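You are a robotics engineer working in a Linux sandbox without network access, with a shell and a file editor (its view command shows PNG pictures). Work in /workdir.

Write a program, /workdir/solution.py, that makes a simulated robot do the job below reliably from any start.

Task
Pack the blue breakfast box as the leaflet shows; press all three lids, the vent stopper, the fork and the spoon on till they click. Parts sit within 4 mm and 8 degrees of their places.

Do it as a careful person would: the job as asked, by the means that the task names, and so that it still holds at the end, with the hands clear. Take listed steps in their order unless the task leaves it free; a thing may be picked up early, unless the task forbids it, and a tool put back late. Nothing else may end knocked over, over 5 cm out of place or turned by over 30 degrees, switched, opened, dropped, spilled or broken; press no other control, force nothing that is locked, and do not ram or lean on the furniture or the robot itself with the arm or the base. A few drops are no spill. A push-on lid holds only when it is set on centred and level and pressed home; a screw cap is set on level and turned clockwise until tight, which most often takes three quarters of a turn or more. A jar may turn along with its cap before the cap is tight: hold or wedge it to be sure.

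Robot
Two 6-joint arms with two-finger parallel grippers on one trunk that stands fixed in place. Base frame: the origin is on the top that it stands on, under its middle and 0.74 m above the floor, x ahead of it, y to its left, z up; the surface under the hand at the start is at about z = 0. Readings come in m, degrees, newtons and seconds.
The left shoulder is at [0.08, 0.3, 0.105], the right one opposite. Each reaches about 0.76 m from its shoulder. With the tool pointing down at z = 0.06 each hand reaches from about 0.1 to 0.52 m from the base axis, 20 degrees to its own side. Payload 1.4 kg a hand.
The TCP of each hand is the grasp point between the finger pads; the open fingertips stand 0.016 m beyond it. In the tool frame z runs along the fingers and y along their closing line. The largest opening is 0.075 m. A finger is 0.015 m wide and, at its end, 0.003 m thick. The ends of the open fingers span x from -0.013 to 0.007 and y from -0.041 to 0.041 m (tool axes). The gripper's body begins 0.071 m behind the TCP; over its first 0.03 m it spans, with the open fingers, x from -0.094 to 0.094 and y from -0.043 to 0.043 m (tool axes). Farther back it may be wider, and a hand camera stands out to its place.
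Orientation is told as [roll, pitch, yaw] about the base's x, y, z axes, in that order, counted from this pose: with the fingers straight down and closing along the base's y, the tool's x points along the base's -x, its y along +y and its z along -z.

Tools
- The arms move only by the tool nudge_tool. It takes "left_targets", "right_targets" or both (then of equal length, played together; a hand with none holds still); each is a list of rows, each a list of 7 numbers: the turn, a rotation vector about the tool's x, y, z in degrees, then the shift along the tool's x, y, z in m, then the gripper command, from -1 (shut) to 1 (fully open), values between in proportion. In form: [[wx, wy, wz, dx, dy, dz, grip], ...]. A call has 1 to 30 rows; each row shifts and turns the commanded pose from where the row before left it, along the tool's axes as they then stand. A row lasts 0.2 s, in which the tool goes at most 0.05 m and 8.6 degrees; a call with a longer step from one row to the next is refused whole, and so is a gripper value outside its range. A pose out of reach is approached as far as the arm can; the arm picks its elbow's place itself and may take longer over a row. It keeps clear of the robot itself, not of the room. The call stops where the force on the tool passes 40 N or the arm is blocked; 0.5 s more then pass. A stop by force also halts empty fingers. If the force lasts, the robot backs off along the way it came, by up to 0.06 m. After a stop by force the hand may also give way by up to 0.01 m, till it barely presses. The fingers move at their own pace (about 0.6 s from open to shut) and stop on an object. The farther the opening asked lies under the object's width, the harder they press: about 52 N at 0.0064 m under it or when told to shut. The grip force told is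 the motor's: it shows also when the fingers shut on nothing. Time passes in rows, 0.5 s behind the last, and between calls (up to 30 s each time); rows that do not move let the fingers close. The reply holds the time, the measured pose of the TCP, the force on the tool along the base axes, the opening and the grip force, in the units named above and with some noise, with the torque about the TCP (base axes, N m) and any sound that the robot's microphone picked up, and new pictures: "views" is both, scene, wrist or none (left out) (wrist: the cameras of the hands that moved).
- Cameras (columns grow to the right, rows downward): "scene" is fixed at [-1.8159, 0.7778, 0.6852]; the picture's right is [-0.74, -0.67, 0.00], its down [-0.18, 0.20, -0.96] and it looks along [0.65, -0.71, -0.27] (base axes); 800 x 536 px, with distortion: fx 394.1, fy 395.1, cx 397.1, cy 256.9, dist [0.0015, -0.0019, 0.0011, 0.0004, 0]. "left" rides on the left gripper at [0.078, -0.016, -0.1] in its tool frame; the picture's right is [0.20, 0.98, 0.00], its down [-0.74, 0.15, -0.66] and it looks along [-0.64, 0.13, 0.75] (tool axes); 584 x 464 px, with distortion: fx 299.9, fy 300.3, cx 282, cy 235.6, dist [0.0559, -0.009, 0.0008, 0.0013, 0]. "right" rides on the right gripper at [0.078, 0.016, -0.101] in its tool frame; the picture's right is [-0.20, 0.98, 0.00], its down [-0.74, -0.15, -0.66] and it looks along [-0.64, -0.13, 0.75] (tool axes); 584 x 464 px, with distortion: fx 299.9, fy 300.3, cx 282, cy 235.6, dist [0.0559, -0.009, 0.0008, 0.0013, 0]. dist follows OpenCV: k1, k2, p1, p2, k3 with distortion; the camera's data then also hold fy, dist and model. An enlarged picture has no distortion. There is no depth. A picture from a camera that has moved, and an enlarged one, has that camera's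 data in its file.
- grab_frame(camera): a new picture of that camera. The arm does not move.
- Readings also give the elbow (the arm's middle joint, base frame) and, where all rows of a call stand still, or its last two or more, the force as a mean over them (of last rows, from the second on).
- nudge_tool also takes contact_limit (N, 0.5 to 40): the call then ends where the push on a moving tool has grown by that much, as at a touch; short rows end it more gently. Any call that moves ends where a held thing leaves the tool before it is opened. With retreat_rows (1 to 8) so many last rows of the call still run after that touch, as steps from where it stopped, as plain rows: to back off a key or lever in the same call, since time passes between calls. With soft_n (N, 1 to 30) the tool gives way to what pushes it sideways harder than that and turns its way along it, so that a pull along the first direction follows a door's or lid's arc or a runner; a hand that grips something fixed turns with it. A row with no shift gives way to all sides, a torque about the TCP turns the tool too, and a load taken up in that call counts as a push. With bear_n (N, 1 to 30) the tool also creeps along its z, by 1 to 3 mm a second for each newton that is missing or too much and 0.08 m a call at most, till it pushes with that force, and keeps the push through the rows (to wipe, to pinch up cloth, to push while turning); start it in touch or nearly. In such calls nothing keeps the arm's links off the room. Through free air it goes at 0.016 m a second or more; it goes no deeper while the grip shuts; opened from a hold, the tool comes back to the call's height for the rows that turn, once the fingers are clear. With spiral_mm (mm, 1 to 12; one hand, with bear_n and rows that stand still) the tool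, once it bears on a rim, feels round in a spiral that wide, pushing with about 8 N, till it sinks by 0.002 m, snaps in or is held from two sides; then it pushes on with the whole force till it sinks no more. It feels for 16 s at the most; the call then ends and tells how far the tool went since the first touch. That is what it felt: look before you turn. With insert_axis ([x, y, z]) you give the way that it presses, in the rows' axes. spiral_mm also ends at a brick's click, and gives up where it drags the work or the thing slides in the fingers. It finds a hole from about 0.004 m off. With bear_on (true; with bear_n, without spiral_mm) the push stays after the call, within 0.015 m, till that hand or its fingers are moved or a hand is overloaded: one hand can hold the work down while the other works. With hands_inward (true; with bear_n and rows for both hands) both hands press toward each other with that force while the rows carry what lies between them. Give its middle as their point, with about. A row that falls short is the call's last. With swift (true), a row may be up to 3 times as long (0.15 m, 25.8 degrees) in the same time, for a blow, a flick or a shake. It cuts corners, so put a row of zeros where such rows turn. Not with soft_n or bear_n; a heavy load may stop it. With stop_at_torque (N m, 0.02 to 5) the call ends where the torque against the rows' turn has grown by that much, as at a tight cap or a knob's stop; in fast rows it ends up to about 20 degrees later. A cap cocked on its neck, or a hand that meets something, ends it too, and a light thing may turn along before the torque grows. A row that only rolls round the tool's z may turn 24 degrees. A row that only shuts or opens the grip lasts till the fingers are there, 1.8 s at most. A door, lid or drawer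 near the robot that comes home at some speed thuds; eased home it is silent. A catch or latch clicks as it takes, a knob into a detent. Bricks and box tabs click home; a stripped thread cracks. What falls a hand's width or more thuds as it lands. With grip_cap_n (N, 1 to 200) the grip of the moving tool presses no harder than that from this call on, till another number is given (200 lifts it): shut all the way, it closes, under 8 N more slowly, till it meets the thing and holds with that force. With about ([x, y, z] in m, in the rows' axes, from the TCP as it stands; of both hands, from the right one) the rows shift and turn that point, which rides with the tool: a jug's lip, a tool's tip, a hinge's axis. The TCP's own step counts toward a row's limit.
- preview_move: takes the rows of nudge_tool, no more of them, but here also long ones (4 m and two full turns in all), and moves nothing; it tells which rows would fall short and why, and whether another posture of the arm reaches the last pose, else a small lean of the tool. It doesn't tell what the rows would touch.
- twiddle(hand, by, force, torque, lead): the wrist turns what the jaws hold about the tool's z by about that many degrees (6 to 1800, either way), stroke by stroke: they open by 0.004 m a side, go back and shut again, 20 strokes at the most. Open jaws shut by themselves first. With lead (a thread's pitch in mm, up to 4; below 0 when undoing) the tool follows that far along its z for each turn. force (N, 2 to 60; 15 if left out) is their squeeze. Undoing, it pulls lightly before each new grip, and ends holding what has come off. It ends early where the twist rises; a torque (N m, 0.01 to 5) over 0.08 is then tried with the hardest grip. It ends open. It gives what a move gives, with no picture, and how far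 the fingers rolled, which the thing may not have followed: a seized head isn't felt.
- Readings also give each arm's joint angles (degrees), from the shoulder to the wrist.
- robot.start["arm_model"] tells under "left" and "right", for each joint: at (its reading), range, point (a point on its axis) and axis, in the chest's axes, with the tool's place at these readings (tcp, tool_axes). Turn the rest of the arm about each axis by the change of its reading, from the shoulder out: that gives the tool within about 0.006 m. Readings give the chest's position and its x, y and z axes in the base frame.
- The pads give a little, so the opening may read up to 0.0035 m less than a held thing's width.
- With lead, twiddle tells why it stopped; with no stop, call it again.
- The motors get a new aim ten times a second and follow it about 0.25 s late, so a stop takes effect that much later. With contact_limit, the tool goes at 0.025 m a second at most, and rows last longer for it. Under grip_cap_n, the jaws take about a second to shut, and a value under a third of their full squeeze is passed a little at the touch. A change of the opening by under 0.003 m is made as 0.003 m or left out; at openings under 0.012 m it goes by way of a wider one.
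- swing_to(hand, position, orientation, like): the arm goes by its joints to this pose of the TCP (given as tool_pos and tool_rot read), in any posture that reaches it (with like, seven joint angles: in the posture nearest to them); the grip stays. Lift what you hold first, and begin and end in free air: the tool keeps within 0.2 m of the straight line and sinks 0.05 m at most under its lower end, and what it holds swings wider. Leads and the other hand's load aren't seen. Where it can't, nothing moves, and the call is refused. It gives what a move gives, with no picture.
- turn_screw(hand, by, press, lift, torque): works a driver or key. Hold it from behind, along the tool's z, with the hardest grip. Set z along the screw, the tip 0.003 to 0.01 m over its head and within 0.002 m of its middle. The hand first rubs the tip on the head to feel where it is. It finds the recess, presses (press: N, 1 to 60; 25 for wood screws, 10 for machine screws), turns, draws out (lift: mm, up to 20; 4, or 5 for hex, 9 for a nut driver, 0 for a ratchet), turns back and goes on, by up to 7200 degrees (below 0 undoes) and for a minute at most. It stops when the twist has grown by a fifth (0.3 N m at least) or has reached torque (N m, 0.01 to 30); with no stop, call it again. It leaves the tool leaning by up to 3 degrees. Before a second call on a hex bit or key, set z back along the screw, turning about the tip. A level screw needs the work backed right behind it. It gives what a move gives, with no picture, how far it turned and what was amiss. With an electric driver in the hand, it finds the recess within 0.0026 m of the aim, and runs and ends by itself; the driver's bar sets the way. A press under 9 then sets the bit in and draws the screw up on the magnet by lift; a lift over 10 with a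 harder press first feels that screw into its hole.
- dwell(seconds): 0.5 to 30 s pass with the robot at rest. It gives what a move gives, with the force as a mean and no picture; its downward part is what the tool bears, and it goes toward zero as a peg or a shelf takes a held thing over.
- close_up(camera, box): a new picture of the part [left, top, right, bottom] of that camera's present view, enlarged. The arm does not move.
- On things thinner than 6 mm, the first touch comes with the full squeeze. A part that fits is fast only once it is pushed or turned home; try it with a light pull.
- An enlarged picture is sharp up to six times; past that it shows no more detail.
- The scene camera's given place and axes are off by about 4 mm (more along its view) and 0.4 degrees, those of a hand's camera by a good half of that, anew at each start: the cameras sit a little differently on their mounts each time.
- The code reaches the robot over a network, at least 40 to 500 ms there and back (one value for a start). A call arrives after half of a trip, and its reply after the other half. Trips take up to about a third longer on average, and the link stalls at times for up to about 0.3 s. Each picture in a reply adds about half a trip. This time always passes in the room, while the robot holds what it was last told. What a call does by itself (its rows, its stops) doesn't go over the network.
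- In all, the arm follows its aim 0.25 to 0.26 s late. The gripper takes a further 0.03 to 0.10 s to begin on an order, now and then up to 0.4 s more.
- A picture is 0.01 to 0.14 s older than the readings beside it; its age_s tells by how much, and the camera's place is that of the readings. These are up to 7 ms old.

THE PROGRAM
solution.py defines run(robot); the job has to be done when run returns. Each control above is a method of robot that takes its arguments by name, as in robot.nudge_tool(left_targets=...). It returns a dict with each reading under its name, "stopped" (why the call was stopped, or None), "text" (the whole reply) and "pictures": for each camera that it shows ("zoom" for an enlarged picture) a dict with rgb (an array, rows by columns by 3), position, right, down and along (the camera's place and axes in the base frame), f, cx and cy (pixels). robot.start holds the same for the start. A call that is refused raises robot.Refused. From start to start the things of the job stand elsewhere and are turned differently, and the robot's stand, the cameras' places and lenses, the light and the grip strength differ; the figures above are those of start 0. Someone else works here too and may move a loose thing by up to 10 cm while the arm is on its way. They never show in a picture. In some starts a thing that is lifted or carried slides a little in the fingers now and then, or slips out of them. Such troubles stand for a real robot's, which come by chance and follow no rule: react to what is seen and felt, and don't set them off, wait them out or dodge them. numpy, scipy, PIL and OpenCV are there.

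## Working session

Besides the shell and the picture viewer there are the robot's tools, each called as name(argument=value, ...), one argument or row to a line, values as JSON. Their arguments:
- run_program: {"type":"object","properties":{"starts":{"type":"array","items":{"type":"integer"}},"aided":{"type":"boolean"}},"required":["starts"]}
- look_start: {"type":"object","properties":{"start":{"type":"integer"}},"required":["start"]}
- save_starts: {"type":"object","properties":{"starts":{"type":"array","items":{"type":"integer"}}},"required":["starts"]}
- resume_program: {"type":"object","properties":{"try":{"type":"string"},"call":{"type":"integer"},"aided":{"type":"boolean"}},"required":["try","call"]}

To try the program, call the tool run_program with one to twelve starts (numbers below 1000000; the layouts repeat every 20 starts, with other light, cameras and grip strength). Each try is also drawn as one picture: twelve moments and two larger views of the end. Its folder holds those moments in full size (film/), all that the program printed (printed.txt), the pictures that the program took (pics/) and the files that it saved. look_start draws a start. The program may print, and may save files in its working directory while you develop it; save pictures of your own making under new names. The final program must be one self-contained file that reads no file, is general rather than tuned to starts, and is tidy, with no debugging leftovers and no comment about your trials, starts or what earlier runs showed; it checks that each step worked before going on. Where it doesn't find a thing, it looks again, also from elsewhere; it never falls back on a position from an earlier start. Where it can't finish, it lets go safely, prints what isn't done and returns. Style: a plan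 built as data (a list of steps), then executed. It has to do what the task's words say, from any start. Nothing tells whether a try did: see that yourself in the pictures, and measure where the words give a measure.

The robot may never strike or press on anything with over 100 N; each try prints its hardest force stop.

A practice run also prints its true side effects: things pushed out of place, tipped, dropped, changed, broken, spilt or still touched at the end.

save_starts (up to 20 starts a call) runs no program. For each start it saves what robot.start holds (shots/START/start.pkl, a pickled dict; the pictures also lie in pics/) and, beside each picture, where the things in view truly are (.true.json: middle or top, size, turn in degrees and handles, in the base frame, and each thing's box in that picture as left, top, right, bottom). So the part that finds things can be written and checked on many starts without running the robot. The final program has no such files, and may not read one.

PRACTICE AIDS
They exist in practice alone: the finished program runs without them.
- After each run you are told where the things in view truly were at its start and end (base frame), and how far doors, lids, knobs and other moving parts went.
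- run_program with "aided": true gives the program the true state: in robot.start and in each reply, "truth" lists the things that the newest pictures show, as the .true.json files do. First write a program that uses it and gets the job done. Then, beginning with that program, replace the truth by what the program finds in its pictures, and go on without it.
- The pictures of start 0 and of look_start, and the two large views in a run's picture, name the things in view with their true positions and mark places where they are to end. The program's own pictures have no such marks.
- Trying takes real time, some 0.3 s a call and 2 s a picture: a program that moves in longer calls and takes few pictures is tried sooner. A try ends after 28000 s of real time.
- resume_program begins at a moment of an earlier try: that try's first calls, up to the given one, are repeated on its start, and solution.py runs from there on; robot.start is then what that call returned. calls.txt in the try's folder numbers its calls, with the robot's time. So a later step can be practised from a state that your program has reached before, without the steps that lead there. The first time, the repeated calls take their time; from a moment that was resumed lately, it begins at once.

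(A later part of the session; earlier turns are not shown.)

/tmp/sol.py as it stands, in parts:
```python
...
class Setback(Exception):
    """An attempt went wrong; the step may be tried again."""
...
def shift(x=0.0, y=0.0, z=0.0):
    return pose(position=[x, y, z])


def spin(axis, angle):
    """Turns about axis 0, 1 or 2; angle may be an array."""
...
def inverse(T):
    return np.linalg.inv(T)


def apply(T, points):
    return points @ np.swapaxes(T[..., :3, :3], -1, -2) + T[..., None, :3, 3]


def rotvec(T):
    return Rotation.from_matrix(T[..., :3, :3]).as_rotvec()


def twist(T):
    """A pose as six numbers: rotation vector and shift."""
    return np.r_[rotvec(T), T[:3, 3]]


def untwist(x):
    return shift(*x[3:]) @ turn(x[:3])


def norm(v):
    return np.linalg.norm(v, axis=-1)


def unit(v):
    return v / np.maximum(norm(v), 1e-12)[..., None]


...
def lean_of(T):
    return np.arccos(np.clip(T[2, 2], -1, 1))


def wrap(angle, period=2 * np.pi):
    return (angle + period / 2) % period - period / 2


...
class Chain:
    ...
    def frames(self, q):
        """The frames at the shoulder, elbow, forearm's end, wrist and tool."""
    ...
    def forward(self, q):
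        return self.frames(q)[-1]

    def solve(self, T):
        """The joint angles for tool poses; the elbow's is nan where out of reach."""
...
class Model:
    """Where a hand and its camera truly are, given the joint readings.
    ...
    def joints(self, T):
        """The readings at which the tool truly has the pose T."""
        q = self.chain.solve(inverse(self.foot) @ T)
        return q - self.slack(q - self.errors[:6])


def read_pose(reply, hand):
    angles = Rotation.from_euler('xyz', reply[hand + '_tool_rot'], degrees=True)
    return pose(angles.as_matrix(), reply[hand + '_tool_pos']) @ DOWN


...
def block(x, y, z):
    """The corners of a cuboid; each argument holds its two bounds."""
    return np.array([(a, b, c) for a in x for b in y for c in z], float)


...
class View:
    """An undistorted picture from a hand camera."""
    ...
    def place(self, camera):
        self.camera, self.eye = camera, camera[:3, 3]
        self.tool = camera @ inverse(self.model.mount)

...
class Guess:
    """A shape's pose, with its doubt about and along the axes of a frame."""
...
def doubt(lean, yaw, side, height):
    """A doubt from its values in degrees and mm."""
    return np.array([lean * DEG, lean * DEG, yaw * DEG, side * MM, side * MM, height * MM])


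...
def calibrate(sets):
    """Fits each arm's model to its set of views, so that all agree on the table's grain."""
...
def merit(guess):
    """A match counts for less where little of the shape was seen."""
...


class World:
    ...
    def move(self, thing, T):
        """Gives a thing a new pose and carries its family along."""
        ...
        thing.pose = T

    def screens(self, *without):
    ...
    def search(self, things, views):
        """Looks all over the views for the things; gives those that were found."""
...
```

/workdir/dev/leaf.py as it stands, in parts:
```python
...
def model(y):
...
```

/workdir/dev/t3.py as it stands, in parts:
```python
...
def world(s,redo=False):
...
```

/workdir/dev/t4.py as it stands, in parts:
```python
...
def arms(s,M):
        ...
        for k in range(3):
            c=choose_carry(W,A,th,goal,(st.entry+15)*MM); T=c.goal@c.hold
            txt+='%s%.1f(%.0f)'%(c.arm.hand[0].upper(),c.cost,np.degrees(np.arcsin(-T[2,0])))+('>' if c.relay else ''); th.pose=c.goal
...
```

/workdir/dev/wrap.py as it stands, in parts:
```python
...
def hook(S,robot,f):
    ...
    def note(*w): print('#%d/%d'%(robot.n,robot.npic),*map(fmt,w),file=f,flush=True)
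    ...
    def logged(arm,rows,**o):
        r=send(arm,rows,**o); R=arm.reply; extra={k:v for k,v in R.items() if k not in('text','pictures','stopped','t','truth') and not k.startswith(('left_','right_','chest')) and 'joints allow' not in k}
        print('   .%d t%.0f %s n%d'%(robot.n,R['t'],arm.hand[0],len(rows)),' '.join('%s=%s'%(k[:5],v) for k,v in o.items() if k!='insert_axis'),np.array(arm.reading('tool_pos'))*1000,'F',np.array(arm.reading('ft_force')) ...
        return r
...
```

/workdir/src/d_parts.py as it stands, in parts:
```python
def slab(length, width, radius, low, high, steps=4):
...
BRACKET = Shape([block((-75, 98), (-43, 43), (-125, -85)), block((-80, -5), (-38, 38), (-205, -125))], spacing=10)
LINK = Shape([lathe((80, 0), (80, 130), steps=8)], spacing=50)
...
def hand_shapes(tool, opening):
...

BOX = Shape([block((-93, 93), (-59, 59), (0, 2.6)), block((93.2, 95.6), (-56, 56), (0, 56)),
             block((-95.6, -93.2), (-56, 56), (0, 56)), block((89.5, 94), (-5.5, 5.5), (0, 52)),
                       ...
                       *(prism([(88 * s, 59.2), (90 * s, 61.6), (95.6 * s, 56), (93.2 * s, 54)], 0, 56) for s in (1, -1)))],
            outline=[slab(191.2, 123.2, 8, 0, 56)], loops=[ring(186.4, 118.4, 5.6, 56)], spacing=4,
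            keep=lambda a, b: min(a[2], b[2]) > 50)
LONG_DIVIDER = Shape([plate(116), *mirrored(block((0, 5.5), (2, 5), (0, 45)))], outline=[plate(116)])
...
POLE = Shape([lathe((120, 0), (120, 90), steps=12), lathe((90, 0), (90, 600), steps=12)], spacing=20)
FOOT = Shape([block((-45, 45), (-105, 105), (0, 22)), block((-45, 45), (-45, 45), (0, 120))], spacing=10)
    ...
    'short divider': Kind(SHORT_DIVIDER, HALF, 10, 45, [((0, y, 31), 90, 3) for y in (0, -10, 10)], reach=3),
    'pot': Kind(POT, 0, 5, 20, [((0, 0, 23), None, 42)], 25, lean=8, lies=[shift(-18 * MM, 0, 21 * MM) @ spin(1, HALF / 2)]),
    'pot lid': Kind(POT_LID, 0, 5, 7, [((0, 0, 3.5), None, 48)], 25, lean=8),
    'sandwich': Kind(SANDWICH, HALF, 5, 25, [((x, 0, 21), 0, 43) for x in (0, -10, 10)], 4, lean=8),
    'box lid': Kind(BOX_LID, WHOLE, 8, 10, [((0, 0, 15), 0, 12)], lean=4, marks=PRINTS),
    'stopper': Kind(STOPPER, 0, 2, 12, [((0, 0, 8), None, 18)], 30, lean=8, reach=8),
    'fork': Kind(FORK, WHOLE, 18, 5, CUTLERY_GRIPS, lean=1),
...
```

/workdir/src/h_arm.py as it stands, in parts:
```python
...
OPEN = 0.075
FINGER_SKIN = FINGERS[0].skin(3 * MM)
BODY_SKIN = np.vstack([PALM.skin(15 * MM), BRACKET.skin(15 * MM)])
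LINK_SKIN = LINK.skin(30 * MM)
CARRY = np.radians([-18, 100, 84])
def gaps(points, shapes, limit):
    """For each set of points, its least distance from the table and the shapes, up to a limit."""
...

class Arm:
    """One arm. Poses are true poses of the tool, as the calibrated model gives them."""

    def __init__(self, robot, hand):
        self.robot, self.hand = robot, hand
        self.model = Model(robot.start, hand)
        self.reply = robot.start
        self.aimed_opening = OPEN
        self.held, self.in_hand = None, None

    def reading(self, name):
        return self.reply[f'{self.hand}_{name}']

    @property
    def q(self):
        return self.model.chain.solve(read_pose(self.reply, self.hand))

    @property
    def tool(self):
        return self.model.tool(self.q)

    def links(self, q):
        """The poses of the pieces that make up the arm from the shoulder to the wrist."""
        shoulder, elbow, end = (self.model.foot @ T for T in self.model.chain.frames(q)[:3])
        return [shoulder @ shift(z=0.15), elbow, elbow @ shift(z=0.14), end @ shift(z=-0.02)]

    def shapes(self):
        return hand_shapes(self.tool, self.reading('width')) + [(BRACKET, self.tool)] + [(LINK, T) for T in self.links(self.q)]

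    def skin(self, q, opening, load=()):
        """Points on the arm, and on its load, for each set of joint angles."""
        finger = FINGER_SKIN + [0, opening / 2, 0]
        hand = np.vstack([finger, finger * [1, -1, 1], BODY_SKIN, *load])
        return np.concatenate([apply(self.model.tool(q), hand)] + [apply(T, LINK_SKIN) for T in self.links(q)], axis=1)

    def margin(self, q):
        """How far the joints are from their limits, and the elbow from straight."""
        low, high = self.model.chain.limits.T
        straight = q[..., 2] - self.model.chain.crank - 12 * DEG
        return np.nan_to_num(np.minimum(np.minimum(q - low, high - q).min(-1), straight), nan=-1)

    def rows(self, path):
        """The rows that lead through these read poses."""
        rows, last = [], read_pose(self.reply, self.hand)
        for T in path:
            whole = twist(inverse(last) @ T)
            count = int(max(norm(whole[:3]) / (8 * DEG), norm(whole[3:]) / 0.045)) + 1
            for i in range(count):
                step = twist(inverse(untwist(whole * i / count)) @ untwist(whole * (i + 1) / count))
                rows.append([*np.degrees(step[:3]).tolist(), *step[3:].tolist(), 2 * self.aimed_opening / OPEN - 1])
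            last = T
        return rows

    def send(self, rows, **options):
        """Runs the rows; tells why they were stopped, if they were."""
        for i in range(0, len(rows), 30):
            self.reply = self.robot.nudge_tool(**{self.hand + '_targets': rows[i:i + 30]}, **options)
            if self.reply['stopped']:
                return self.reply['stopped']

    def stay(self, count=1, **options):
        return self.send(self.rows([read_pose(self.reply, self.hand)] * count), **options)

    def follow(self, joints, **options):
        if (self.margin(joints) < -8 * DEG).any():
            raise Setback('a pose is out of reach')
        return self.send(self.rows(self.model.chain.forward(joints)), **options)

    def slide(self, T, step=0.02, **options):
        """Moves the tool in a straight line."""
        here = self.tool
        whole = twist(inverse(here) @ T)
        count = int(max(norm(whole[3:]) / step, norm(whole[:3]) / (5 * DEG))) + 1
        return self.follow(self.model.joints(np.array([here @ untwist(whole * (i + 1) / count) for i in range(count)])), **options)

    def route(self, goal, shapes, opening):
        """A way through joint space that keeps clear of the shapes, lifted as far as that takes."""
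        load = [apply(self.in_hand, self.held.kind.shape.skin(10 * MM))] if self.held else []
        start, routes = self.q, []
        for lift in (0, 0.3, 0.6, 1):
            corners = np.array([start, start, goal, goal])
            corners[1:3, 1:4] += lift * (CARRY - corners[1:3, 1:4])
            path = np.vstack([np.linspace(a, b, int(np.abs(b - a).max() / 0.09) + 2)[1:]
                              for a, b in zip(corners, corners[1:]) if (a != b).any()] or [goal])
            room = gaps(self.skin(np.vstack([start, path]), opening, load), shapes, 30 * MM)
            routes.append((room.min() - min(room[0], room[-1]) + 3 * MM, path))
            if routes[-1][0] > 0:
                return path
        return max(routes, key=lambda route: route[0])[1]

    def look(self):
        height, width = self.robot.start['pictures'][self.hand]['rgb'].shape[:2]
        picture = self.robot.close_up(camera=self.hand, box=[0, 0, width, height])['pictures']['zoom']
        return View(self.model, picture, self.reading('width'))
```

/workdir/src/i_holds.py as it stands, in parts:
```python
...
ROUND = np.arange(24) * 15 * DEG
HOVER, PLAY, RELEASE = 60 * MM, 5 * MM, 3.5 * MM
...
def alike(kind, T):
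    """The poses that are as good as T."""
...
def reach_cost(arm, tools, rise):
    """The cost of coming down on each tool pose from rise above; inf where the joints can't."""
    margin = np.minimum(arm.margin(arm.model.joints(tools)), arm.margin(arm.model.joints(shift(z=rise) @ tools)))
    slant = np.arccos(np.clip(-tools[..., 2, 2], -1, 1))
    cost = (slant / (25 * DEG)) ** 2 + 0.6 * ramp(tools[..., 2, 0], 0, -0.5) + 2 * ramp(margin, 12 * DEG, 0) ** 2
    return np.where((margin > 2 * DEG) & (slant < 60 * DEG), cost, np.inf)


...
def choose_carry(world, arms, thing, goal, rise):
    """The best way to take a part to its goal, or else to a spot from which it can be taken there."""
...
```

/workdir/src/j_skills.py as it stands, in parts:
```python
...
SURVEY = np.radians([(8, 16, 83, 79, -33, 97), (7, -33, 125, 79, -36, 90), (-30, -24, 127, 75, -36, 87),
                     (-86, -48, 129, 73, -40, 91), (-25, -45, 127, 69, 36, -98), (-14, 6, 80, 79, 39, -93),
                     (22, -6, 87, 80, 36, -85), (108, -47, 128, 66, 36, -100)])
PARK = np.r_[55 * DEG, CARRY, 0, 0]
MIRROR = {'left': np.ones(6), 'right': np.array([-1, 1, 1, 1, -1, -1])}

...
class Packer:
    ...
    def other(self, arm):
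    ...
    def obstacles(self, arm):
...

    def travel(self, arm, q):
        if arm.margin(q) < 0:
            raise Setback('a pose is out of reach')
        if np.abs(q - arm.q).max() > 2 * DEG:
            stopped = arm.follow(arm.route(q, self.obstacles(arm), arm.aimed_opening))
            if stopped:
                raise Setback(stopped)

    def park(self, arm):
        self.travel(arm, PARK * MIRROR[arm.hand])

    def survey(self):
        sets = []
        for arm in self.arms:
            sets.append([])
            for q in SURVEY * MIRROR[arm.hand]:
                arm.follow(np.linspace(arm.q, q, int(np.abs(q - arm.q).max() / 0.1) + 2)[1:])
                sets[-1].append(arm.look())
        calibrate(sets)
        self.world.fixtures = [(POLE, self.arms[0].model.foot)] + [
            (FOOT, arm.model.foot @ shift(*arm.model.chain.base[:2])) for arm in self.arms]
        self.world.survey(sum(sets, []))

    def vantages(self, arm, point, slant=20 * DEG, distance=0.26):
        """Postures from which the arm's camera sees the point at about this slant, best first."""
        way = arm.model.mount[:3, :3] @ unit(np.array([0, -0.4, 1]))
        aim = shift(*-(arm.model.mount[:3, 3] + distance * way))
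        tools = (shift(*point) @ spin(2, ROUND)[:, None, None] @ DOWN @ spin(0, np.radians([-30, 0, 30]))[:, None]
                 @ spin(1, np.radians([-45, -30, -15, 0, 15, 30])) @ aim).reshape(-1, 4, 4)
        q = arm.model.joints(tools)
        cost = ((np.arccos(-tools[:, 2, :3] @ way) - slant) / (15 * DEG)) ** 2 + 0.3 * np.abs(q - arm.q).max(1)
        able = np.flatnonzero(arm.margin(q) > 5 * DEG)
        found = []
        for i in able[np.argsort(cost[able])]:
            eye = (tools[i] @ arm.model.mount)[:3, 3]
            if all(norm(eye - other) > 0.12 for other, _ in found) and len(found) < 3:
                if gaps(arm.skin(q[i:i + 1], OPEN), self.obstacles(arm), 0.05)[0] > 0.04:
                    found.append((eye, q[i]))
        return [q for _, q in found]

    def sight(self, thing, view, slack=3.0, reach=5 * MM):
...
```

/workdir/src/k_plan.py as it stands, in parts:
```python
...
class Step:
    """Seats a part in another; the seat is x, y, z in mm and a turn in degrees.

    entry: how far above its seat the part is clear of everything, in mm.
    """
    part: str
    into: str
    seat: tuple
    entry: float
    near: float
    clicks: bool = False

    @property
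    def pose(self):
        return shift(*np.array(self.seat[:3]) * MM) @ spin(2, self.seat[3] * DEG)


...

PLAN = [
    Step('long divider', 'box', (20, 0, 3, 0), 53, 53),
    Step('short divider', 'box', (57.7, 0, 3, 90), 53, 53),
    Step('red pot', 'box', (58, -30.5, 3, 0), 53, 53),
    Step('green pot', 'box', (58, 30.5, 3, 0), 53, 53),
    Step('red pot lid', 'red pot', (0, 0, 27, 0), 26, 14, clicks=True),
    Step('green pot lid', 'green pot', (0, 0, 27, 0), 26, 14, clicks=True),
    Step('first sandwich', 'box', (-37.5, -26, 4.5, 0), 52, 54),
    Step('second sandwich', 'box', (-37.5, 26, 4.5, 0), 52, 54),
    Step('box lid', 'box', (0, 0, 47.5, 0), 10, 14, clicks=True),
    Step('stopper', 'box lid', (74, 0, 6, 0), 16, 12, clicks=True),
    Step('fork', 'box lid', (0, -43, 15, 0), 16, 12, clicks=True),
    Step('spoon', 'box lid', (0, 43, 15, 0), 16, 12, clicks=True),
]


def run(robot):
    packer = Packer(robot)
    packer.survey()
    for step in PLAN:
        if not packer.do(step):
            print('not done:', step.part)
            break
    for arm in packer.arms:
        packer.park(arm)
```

View /workdir/v/a.png

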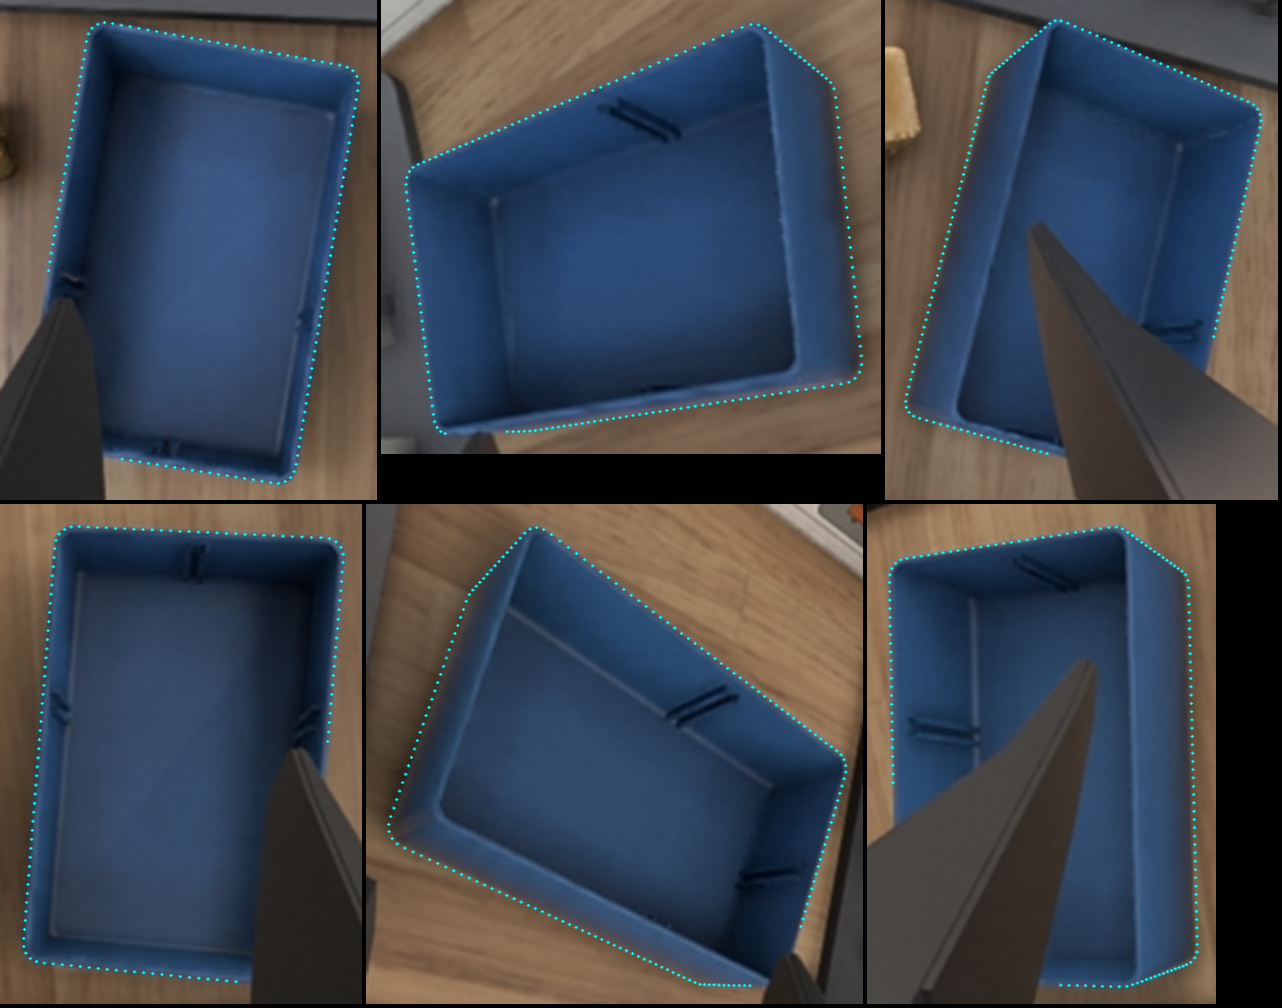

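```bash
cd /workdir; python - <<'E'
p='src/d_parts.py'; s=open(p).read()
s=s.replace("outline=[slab(191.2, 123.2, 8, 0, 56)]","outline=[slab(191.2, 123.2, 8, 14, 56)]").replace("keep=lambda a, b: min(a[2], b[2]) > 50)","keep=lambda a, b: max(a[2], b[2]) > 50)")
s=s.replace("block((-93, 93), (-59, 59), (0, 2.6))","block((-93, 93), (-59, 59), (0, 4))")
s=s.replace("[((0, 0, 23), None, 42)], 25,","[((0, 0, 23), None, 41)], 10,").replace("[((0, 0, 3.5), None, 48)], 25,","[((0, 0, 3.5), None, 48)],").replace("[((0, 0, 8), None, 18)], 30,","[((0, 0, 8), None, 18)],")
open(p,'w').write(s)

p='src/h_arm.py'; s=open(p).read()
a=s.index("class Arm:")
s=s[:a]+'''class Arm:
    """One arm. Poses are true poses of the tool, as the calibrated model gives them."""

    def __init__(self, robot, hand):
        self.robot, self.hand = robot, hand
        self.model = Model(robot.start, hand)
        self.reply = robot.start
        self.aim, self.opening = read_pose(robot.start, hand), OPEN
        self.held, self.in_hand, self.snapped = None, None, False

    def reading(self, name):
        return self.reply[f'{self.hand}_{name}']

    @property
    def q(self):
        return self.model.chain.solve(read_pose(self.reply, self.hand))

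    @property
    def tool(self):
        return self.model.tool(self.q)

    def links(self, q):
        """The poses of the pieces that make up the arm from the shoulder to the wrist."""
        shoulder, elbow, end = (self.model.foot @ T for T in self.model.chain.frames(q)[:3])
        return [shoulder @ shift(z=0.15), elbow, elbow @ shift(z=0.14), end @ shift(z=-0.02)]

    def shapes(self, q=None):
        """The shapes of the arm and its load, now or in the posture q."""
        q = self.q if q is None else q
        tool = self.model.tool(q)
        load = [(self.held.kind.shape, tool @ self.in_hand)] if self.held else []
        return hand_shapes(tool, self.reading('width')) + [(BRACKET, tool)] + [(LINK, T) for T in self.links(q)] + load

    def skin(self, q, opening, load=()):
        """Points on the arm, and on its load, for each posture."""
        finger = FINGER_SKIN + [0, opening / 2, 0]
        hand = np.vstack([finger, finger * [1, -1, 1], BODY_SKIN, *load])
        return np.concatenate([apply(self.model.tool(q), hand)] + [apply(T, LINK_SKIN) for T in self.links(q)], axis=1)

    def margin(self, q):
        """How far the joints are from their limits, and the elbow from straight."""
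        low, high = self.model.chain.limits.T
        straight = q[..., 2] - self.model.chain.crank - 20 * DEG
        return np.nan_to_num(np.minimum(np.minimum(q - low, high - q).min(-1), straight), nan=-1)

    def send(self, path, touching=False, **options):
        """Leads the tool through read poses; gives why it was stopped, if it was.

        In free air the way begins where the tool is; in touch, where it was last aimed.
        """
        rows, last = [], self.aim if touching else read_pose(self.reply, self.hand)
        for T in path:
            whole = twist(inverse(last) @ T)
            count = int(max(norm(whole[:3]) / (8 * DEG), norm(whole[3:]) / 0.045)) + 1
            for i in range(count):
                step = twist(inverse(untwist(whole * i / count)) @ untwist(whole * (i + 1) / count))
                rows.append([*np.degrees(step[:3]).tolist(), *step[3:].tolist(), 2 * min(self.opening / OPEN, 1) - 1])
            last = T
        for i in range(0, len(rows), 30):
            self.reply = self.robot.nudge_tool(**{self.hand + '_targets': rows[i:i + 30]}, **options)
            self.snapped |= any(word in str(self.reply.get('heard')) for word in ('snap', 'click'))
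            self.aim = read_pose(self.reply, self.hand) if self.reply['stopped'] else last
            if self.reply['stopped']:
                return self.reply['stopped']

    def follow(self, joints, **options):
        if (self.margin(joints) < -15 * DEG).any():
            raise Setback('a pose is out of reach')
        return self.send(self.model.chain.forward(joints), **options)

    def grip(self, opening, **options):
        self.opening = opening
        return self.send([self.aim], touching=True, **options)

    def height_over(self, T):
        return self.tool[2, 3] - T[2, 3]

    def plumb(self, T, step=5 * MM, **options):
        """Moves the tool onto the vertical through T, and then along it to T."""
        height = self.height_over(T)
        heights = np.linspace(height, 0, int(abs(height) / step) + 2)[1:]
        return self.follow(self.model.joints(np.array([shift(z=z) @ T for z in heights])), **options)

    def rise(self, height):
        """Lifts the tool straight up, as far as the joints let it."""
        heights = [z for z in np.arange(height, 0, -5 * MM) if self.margin(self.model.joints(shift(z=z) @ self.tool)) > -2 * DEG]
        T = shift(z=max(heights, default=0)) @ self.tool
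        stopped = self.plumb(T, 12 * MM, touching=True)
        if self.height_over(T) < -5 * MM and not stopped:
            stopped = self.plumb(T, 12 * MM)
        return stopped

    def lower(self, T, *pauses):
        """Lowers the tool gently onto T, setting it in line at each pause; gives how far above T it ends.

        Friction can stop the arm too, so a stop counts only if a short push gets no further.
        """
        for pause in (*pauses, 0):
            goal = shift(z=pause) @ T
            while self.plumb(goal, contact_limit=15) and self.height_over(goal) > 2 * MM:
                before = self.height_over(goal)
                self.plumb(shift(z=max(before - 6 * MM, 0)) @ goal)
                if before - self.height_over(goal) < 2.5 * MM or self.height_over(goal) < 2 * MM:
                    break
            if self.height_over(goal) > 3 * MM:
                break
        return self.height_over(T)

    def press(self, limit):
        """Pushes down harder and harder until something snaps, gives way or bears the limit."""
        start = self.tool
        for depth in np.arange(5, 31, 4) * MM:
            if self.snapped:
                break
            T = self.model.chain.forward(self.model.joints(shift(z=-depth) @ start))
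            if self.send([T] * 3, touching=True) or self.reading('ft_force')[2] > limit or self.height_over(start) < -9 * MM:
                break
        self.ease()

    def ease(self):
        """Takes the push off."""
        self.send([read_pose(self.reply, self.hand)] * 2, touching=True)

    def route(self, goal, shapes):
        """A way through joint space that keeps clear of the shapes, lifted as far as that takes."""
        load = [apply(self.in_hand, self.held.kind.shape.skin(10 * MM))] if self.held else []
        start, routes = self.q, []
        for lift in (0, 0.3, 0.6, 1):
            corners = np.array([start, start, goal, goal])
            corners[1:3, 1:4] += lift * (CARRY - corners[1:3, 1:4])
            path = np.vstack([np.linspace(a, b, int(np.abs(b - a).max() / 0.09) + 2)[1:]
                              for a, b in zip(corners, corners[1:]) if (a != b).any()])
            room = gaps(self.skin(np.vstack([start, path]), max(self.opening, self.reading('width')), load), shapes, 30 * MM)
            steps = np.arange(len(room))
            wanted = np.minimum(np.minimum(room[0] + 4 * MM * steps, room[-1] + 4 * MM * steps[::-1]), 28 * MM)
            routes.append(((room - wanted).min() + 3 * MM, path))
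            if routes[-1][0] > 0:
                return path
        return max(routes, key=lambda route: route[0])[1]

    def look(self):
        height, width = self.robot.start['pictures'][self.hand]['rgb'].shape[:2]
        picture = self.robot.close_up(camera=self.hand, box=[0, 0, width, height])['pictures']['zoom']
        return View(self.model, picture, self.reading('width'))
'''
open(p,'w').write(s)
p='src/i_holds.py'; s=open(p).read()
s=s.replace("np.where((margin > 2 * DEG) & (slant","np.where((margin > 3 * DEG) & (slant")
open(p,'w').write(s)

p='src/j_skills.py'; s=open(p).read()
a=s.index("    def travel(")
s=s[:a]+'''    def travel(self, arm, q):
        if arm.margin(q) < -10 * DEG:
            raise Setback('a pose is out of reach')
        if np.abs(q - arm.q).max() > 1 * DEG:
            stopped = arm.follow(arm.route(q, self.obstacles(arm)))
            if stopped:
                raise Setback(stopped)

    def park(self, arm):
        self.travel(arm, PARK * MIRROR[arm.hand])

    def survey(self):
        sets = []
        for arm in self.arms:
            sets.append([])
            for q in SURVEY * MIRROR[arm.hand]:
                arm.follow(np.linspace(arm.q, q, int(np.abs(q - arm.q).max() / 0.1) + 2)[1:])
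                sets[-1].append(arm.look())
        calibrate(sets)
        self.world.fixtures = [(POLE, self.arms[0].model.foot)] + [
            (FOOT, arm.model.foot @ shift(*arm.model.chain.base[:2])) for arm in self.arms]
        self.world.survey(sum(sets, []))

    def vantages(self, arm, point, slant, distance, avoid=()):
        """Postures from which the arm's camera sees the point at about this slant and distance, best first."""
        way = arm.model.mount[:3, :3] @ unit(np.array([0, -0.4, 1]))
        aim = shift(*-(arm.model.mount[:3, 3] + distance * way))
        tools = (shift(*point) @ spin(2, ROUND)[:, None, None] @ DOWN @ spin(0, np.radians([-40, -20, 0, 20, 40]))[:, None]
                 @ spin(1, np.radians([-60, -45, -30, -15, 0, 15, 30, 45])) @ aim).reshape(-1, 4, 4)
        q = arm.model.joints(tools)
        able = np.flatnonzero(arm.margin(q) > 5 * DEG)
        cost = ((np.arccos(-tools[able, 2, :3] @ way) - slant) / (12 * DEG)) ** 2 + 0.5 * np.abs(q[able] - arm.q).max(1)
        found, shapes = [], self.obstacles(arm) + list(avoid)
        for i in able[np.argsort(cost)]:
            eye = (tools[i] @ arm.model.mount)[:3, 3]
            if len(found) < 3 and all(norm(eye - other) > 0.1 for other, _ in found):
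                if gaps(arm.skin(q[i:i + 1], OPEN), shapes, 0.04)[0] > 0.03:
                    found.append((eye, q[i]))
        return [q for _, q in found]

    def sight(self, thing, view, slack=3.0):
        """Measures a thing near where it should be; gives None if it isn't there."""
        tilted = lean_of(thing.pose) > 2 * DEG and not thing.parent
        guess = Guess(thing.kind.shape, thing.colour, thing.pose, doubt(4 if tilted else 0.3, slack, slack, 1))
        fit([view], [guess], self.world.screens(thing, *(arm.held for arm in self.arms)), min(5, thing.kind.reach) * MM)
        note('sight', thing.name, twist(shift(*-thing.middle) @ guess.pose @ inverse(thing.pose) @ shift(*thing.middle)), guess)
        return guess.pose if merit(guess) > 0.3 else None

    def find(self, thing, views=()):
        """Looks for a thing that is not where it was, from more and more places."""
        note('find', thing.name)
        views = list(views)
        for arm in sorted(self.arms, key=lambda arm: norm(arm.model.chain.base - thing.middle)):
            if not arm.held:
                self.park(self.other(arm))
                arm.opening = OPEN
                for q in self.vantages(arm, thing.middle, 20 * DEG, 0.3) + list(SURVEY * MIRROR[arm.hand]):
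                    self.travel(arm, q)
                    views.append(arm.look())
                    if len(views) > 1 and self.world.search([thing], views):
                        note('found', thing.pose[:3, 3] * 1000)
                        return
        raise Setback(f'the {thing.name} is not to be seen')

    def pick(self, carry, thing):
        arm = carry.arm
        self.park(self.other(arm))
        arm.opening = OPEN
        self.travel(arm, arm.model.joints(shift(z=HOVER) @ thing.pose @ carry.hold))
        clear = apply(thing.pose, thing.kind.shape.corners)[:, 2].max() - (thing.pose @ carry.hold @ TIPS)[2, 3] + 10 * MM
        for low in (False, True):
            view = arm.look()
            seen = self.sight(thing, view)
            if seen is None:
                arm.rise(HOVER * low)
                self.find(thing, [view])
                raise Setback(f'the {thing.name} was not where expected')
            thing.pose = seen
            if not low:
                arm.opening = carry.width + 2 * PLAY
                arm.plumb(shift(z=clear) @ thing.pose @ carry.hold, 8 * MM)
        left = arm.lower(thing.pose @ carry.hold, clear - 6 * MM)
        note('down', left * 1000, twist(inverse(thing.pose @ carry.hold) @ arm.tool))
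        if left > 4 * MM:
            arm.rise(HOVER)
            raise Setback(f'the fingers did not get round the {thing.name}')
        arm.grip(0, grip_cap_n=thing.kind.squeeze)
        arm.grip(0)
        arm.held, arm.in_hand, arm.gripped = thing, inverse(carry.hold), carry.width
        arm.in_hand[[0, 2], 3] = (inverse(arm.tool) @ thing.pose)[[0, 2], 3]
        self.check_hold(arm)
        arm.rise(HOVER)
        self.check_hold(arm)

    def check_hold(self, arm):
        if not -min(6 * MM, 0.7 * arm.gripped) < arm.reading('width') - arm.gripped < 5 * MM:
            thing = arm.held
            self.let_go(arm)
            raise Setback(f'the {thing.name} is not in the hand')

    def let_go(self, arm, rise=HOVER):
        if arm.held:
            arm.held.pose, arm.held = arm.tool @ arm.in_hand, None
        arm.grip(max(arm.reading('width') + RELEASE + min(arm.reading('gripper_force'), 20) * 0.1 * MM, 12.5 * MM))
        arm.rise(rise)

    def look_holding(self, arm):
        """A picture, in which the pose of the held part is measured."""
        self.check_hold(arm)
        view, thing = arm.look(), arm.held
        guess = Guess(thing.kind.shape, thing.colour, view.tool @ arm.in_hand, IN_HAND, view.tool)
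        fit([view], [guess], self.world.screens(thing), 4 * MM)
        note('held', thing.name, twist(inverse(view.tool) @ guess.pose @ inverse(arm.in_hand)), guess)
        if merit(guess) > 0.2:
            arm.in_hand = inverse(view.tool) @ guess.pose
        view.load = [(thing.kind.shape, view.tool @ arm.in_hand)]
        return view

    def watch(self, arm):
        """A picture from the other arm, tied to this one through the held part."""
        view, T = self.other(arm).look(), arm.tool @ arm.in_hand
        view.load = arm.shapes()[:-1]
        guess = Guess(arm.held.kind.shape, arm.held.colour, T, doubt(0.3, 0.5, 3, 1.5))
        fit([view], [guess], self.world.screens(arm.held), 5 * MM)
        note('watch', twist(shift(*-T[:3, 3]) @ guess.pose @ inverse(T) @ shift(*T[:3, 3])), guess)
        if merit(guess) > 0.3:
            view.place(T @ inverse(guess.pose) @ view.camera)
        view.load = arm.shapes()
        return view

    def put(self, carry, step):
        arm, thing, parent = carry.arm, carry.arm.held, self.world[step.into]
        base = parent if parent.kind.shape.radius > 0.1 else parent.parent
        seat, watched = inverse(parent.pose) @ carry.goal, thing.kind.shape.radius > 0.1 and not carry.relay

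        def above(height=0):
            return shift(z=height) @ (carry.goal if carry.relay else parent.pose @ seat) @ inverse(arm.in_hand)

        clear, meet = (30 * MM, 5 * MM) if carry.relay else (step.clear * MM, step.meet * MM)
        hover = arm.model.joints(above(clear + 15 * MM))
        if watched:
            for q in self.vantages(self.other(arm), carry.goal[:3, 3], 50 * DEG, 0.3, arm.shapes(hover))[:1]:
                self.other(arm).opening = OPEN
                self.travel(self.other(arm), q)
        self.travel(arm, hover)
        for low in (False, True):
            view = self.look_holding(arm)
            if not carry.relay:
                seen = self.sight(base, self.watch(arm) if watched else view)
                if seen is None:
                    arm.rise(HOVER * low)
                    self.find(base)
                    raise Setback(f'the {base.name} was not where expected')
                self.world.move(base, seen)
            if not low:
                arm.plumb(above(meet + 8 * MM))
        arm.snapped = False
        left = arm.lower(above(), meet + 3 * MM)
        note('down', left * 1000, twist(inverse(above()) @ arm.tool))
        if step.clicks and not carry.relay:
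            arm.press(36)
            note('pressed', arm.snapped, twist(inverse(above()) @ arm.tool))
        else:
            arm.ease()
        self.let_go(arm, clear + 10 * MM)
        if not carry.relay:
            thing.parent = parent
            self.inspect(arm, step)
        else:
            thing.pose = carry.goal

    def inspect(self, arm, step):
        thing, parent = self.world[step.part], self.world[step.into]
        base = parent if parent.kind.shape.radius > 0.1 else parent.parent
        self.park(self.other(arm))
        arm.opening = OPEN
        self.travel(arm, self.vantages(arm, thing.middle, 5 * DEG, 0.21)[0])
        view = arm.look()
        seen = self.sight(base, view)
        if seen is not None:
            self.world.move(base, seen)
        seat = min(alike(thing.kind, parent.pose @ step.pose), key=lambda T: norm(rotvec(inverse(T) @ thing.pose)))
        note('by feel', twist(inverse(seat) @ thing.pose))
        thing.pose = shift(*(thing.pose - seat)[:2, 3]) @ seat
        seen = self.sight(thing, view)
        if seen is not None:
            thing.pose = seen
            note('seated', twist(inverse(seat) @ thing.pose))

    def do(self, step):
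        thing, parent = self.world[step.part], self.world[step.into]
        for _ in range(5):
            try:
                holder = next((arm for arm in self.arms if arm.held), None)
                if holder:
                    goal = min(alike(thing.kind, parent.pose @ step.pose), key=lambda T: norm(rotvec(inverse(T) @ carry.goal)))
                    carry.goal = goal
                else:
                    carry = choose_carry(self.world, self.arms, thing, parent.pose @ step.pose, (step.clear + 15) * MM)
                    note('carry', step.part, carry.arm.hand, carry.cost, carry.relay)
                    if not np.isfinite(carry.cost):
                        return False
                    self.pick(carry, thing)
                self.put(carry, step)
                if not carry.relay:
                    return True
            except Setback as setback:
                note('setback', setback)
        return False
'''
s=s.replace("MIRROR = {","TIPS = shift(z=16 * MM)\nIN_HAND = np.r_[np.array([0.5, 3, 0.5]) * DEG, np.array([3, 0.7, 2]) * MM]\nMIRROR = {")
open(p,'w').write(s)

p='src/k_plan.py'; s=open(p).read()
s=s.replace("    entry: how far above its seat the part is clear of everything, in mm.","    clear, meet: how far above its seat it is clear of everything, and first meets what takes it, in mm.").replace("    entry: float\n    near: float\n","    clear: float\n    meet: float\n")
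a=s.index("PLAN = ["); b=s.index("def run")
s=s[:a]+'''PLAN = [
    Step('long divider', 'box', (20, 0, 4, 0), 52, 52),
    Step('short divider', 'box', (57.4, 0, 4, 90), 52, 52),
    Step('red pot', 'box', (58, -30.5, 4, 0), 52, 48),
    Step('green pot', 'box', (58, 30.5, 4, 0), 52, 48),
    Step('red pot lid', 'red pot', (0, 0, 27, 0), 25, 9, clicks=True),
    Step('green pot lid', 'green pot', (0, 0, 27, 0), 25, 9, clicks=True),
    Step('first sandwich', 'box', (-37.5, -26, 5.5, 0), 51, 48),
    Step('second sandwich', 'box', (-37.5, 26, 5.5, 0), 51, 48),
    Step('box lid', 'box', (0, 0, 47.5, 0), 15, 9, clicks=True),
    Step('stopper', 'box lid', (74, 0, 6, 0), 25, 5, clicks=True),
    Step('fork', 'box lid', (0, -43, 15, 0), 20, 7, clicks=True),
    Step('spoon', 'box lid', (0, 43, 15, 0), 20, 7, clicks=True),
]


'''+s[b:]
s=s.replace("""            print('not done:', step.part)
            break
""","""            print('not done:', step.part)
            return
""")
open(p,'w').write(s)
p='dev/wrap.py'; s=open(p).read()
s=s.replace("and 'joints allow' not in k","and 'joints allow' not in k and 'head pan' not in k").replace("if k!='insert_axis'","if k!='touching'")
open(p,'w').write(s)
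E
sed -i 's/st.entry/st.clear/' dev/t4.py; ./py t4.py 2
```

```text
2 3s L2.4(10) R2.0(-10) L3.2(20) R3.2(20) L2.6(10) L4.4(20) L2.4(0) R2.7(10) R0.4(-0) R2.1(-10) R0.6(-0) R1.3(10)
```

run_program(
  starts=[2,13],
)

```text
start 2: the program ran to its end; ended at 233 s after 122 calls; force stops 0; side effects: none; picture: runs/010_start2/film.png
truly, at the start (base frame, m): blue breakfast box middle [0.327, -0.044, 0.028], turned -98.0 degrees; long divider middle [0.404, 0.128, 0.033], turned -90.0 degrees; short divider middle [0.259, 0.13, 0.033], turned 0.0 degrees; green dip pot middle [0.151, 0.164, 0.018], turned 115.0 degrees; red dip pot middle [0.234, 0.295, 0.028], turned -90.0 degrees; toasted sandwich middle [0.34, 0.293, 0.026], turned 19.0 degrees; toasted sandwich middle [0.181, 0.005, 0.016], turned -160.0 degrees; red pot lid middle [0.332, 0.384, 0.015], turned -77.0 degrees; box lid middle [0.381, -0.314, 0.026], turned -94.0 degrees; orange fork middle [0.212, -0.285, 0.023], turned -94.0 degrees; orange spoon middle [0.272, -0.289, 0.023], turned -94.0 degrees; grey packing board middle [0.344, 0.235, 0.013], turned -90.0 degrees; black packing board middle [0.319, -0.339, 0.009], turned -94.0 degrees; leaflet middle [0.6, -0.051, 0.133], turned -90.0 degrees; napkin middle [0.326, -0.62, 0.024], its own corners [[0.333, -0.635, 0.001], [0.389, -0.701, 0.005], [0.402, -0.629, 0.031], [0.207, -0.533, 0.003]], 23% lying open
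truly, at the end (base frame, m): blue breakfast box middle [0.327, -0.046, 0.028], turned -98.0 degrees; long divider middle [0.324, -0.067, 0.027], turned -98.0 degrees; short divider middle [0.347, -0.106, 0.006], turned -98.0 degrees; green dip pot middle [0.348, -0.106, 0.025], turned 80.0 degrees; red dip pot middle [0.284, -0.103, 0.022], turned -170.0 degrees; toasted sandwich middle [0.34, 0.293, 0.026], turned 19.0 degrees; toasted sandwich middle [0.181, 0.005, 0.016], turned -160.0 degrees; red pot lid middle [0.332, 0.384, 0.015], turned -77.0 degrees; box lid middle [0.381, -0.314, 0.026], turned -94.0 degrees; orange vent stopper middle [0.155, -0.386, 0.009], turned 113.0 degrees; orange fork middle [0.212, -0.285, 0.023], turned -94.0 degrees; orange spoon middle [0.272, -0.289, 0.023], turned -94.0 degrees; black packing board middle [0.319, -0.339, 0.009], turned -94.0 degrees; leaflet middle [0.6, -0.051, 0.133], turned -90.0 degrees; grey packing board middle [0.344, 0.235, 0.013], turned -90.0 degrees
not done: red pot lid

start 13: the program ran to its end; ended at 331 s after 210 calls; force stops 1, the hardest at 43 N; side effects: none; picture: runs/010_start13/film.png
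truly, at the start (base frame, m): blue breakfast box middle [0.344, 0.14, 0.028], turned -90.0 degrees; long divider middle [0.404, 0.328, 0.033], turned -90.0 degrees; short divider middle [0.259, 0.33, 0.033], turned 0.0 degrees; green dip pot middle [0.452, 0.211, 0.018], turned -44.0 degrees; red dip pot middle [0.234, 0.495, 0.028], turned -90.0 degrees; toasted sandwich middle [0.456, 0.479, 0.026], turned 20.0 degrees; toasted sandwich middle [0.202, 0.235, 0.016], turned 86.0 degrees; green pot lid middle [0.314, 0.41, 0.015], turned -90.0 degrees; red pot lid middle [0.483, 0.4, 0.015], turned 87.0 degrees; box lid middle [0.439, -0.186, 0.026], turned -89.0 degrees; orange vent stopper middle [0.212, 0.031, 0.009], turned -47.0 degrees; orange fork middle [0.234, -0.109, 0.023], turned -90.0 degrees; orange spoon middle [0.294, -0.108, 0.023], turned -90.0 degrees; napkin middle [0.326, -0.42, 0.024], its own corners [[0.333, -0.435, 0.001], [0.389, -0.501, 0.005], [0.402, -0.429, 0.031], [0.207, -0.333, 0.003]], 23% lying open; grey packing board middle [0.344, 0.435, 0.013], turned -90.0 degrees; black packing board middle [0.344, -0.155, 0.009], turned -90.0 degrees
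truly, at the end (base frame, m): blue breakfast box middle [0.342, 0.139, 0.028], turned -90.0 degrees; long divider middle [0.341, 0.118, 0.027], turned -90.0 degrees; short divider middle [0.342, 0.083, 0.027], turned -89.0 degrees; green dip pot middle [0.367, 0.082, 0.025], turned -179.0 degrees; red dip pot middle [0.31, 0.08, 0.022], turned -53.0 degrees; toasted sandwich middle [0.319, 0.171, 0.02], turned -91.0 degrees; toasted sandwich middle [0.202, 0.235, 0.016], turned 86.0 degrees; green pot lid middle [0.367, 0.082, 0.045], turned -166.0 degrees; red pot lid middle [0.31, 0.08, 0.037], turned -21.0 degrees; box lid middle [0.439, -0.186, 0.026], turned -89.0 degrees; orange vent stopper middle [0.212, 0.031, 0.009], turned -47.0 degrees; orange fork middle [0.234, -0.109, 0.023], turned -90.0 degrees; orange spoon middle [0.294, -0.108, 0.023], turned -90.0 degrees; napkin middle [0.326, -0.42, 0.024], its own corners [[0.333, -0.435, 0.001], [0.389, -0.501, 0.005], [0.402, -0.429, 0.031], [0.207, -0.333, 0.003]], 23% lying open; leaflet middle [0.596, 0.14, 0.133], turned -90.0 degrees; black packing board middle [0.344, -0.155, 0.009], turned -90.0 degrees
not done: second sandwich
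```

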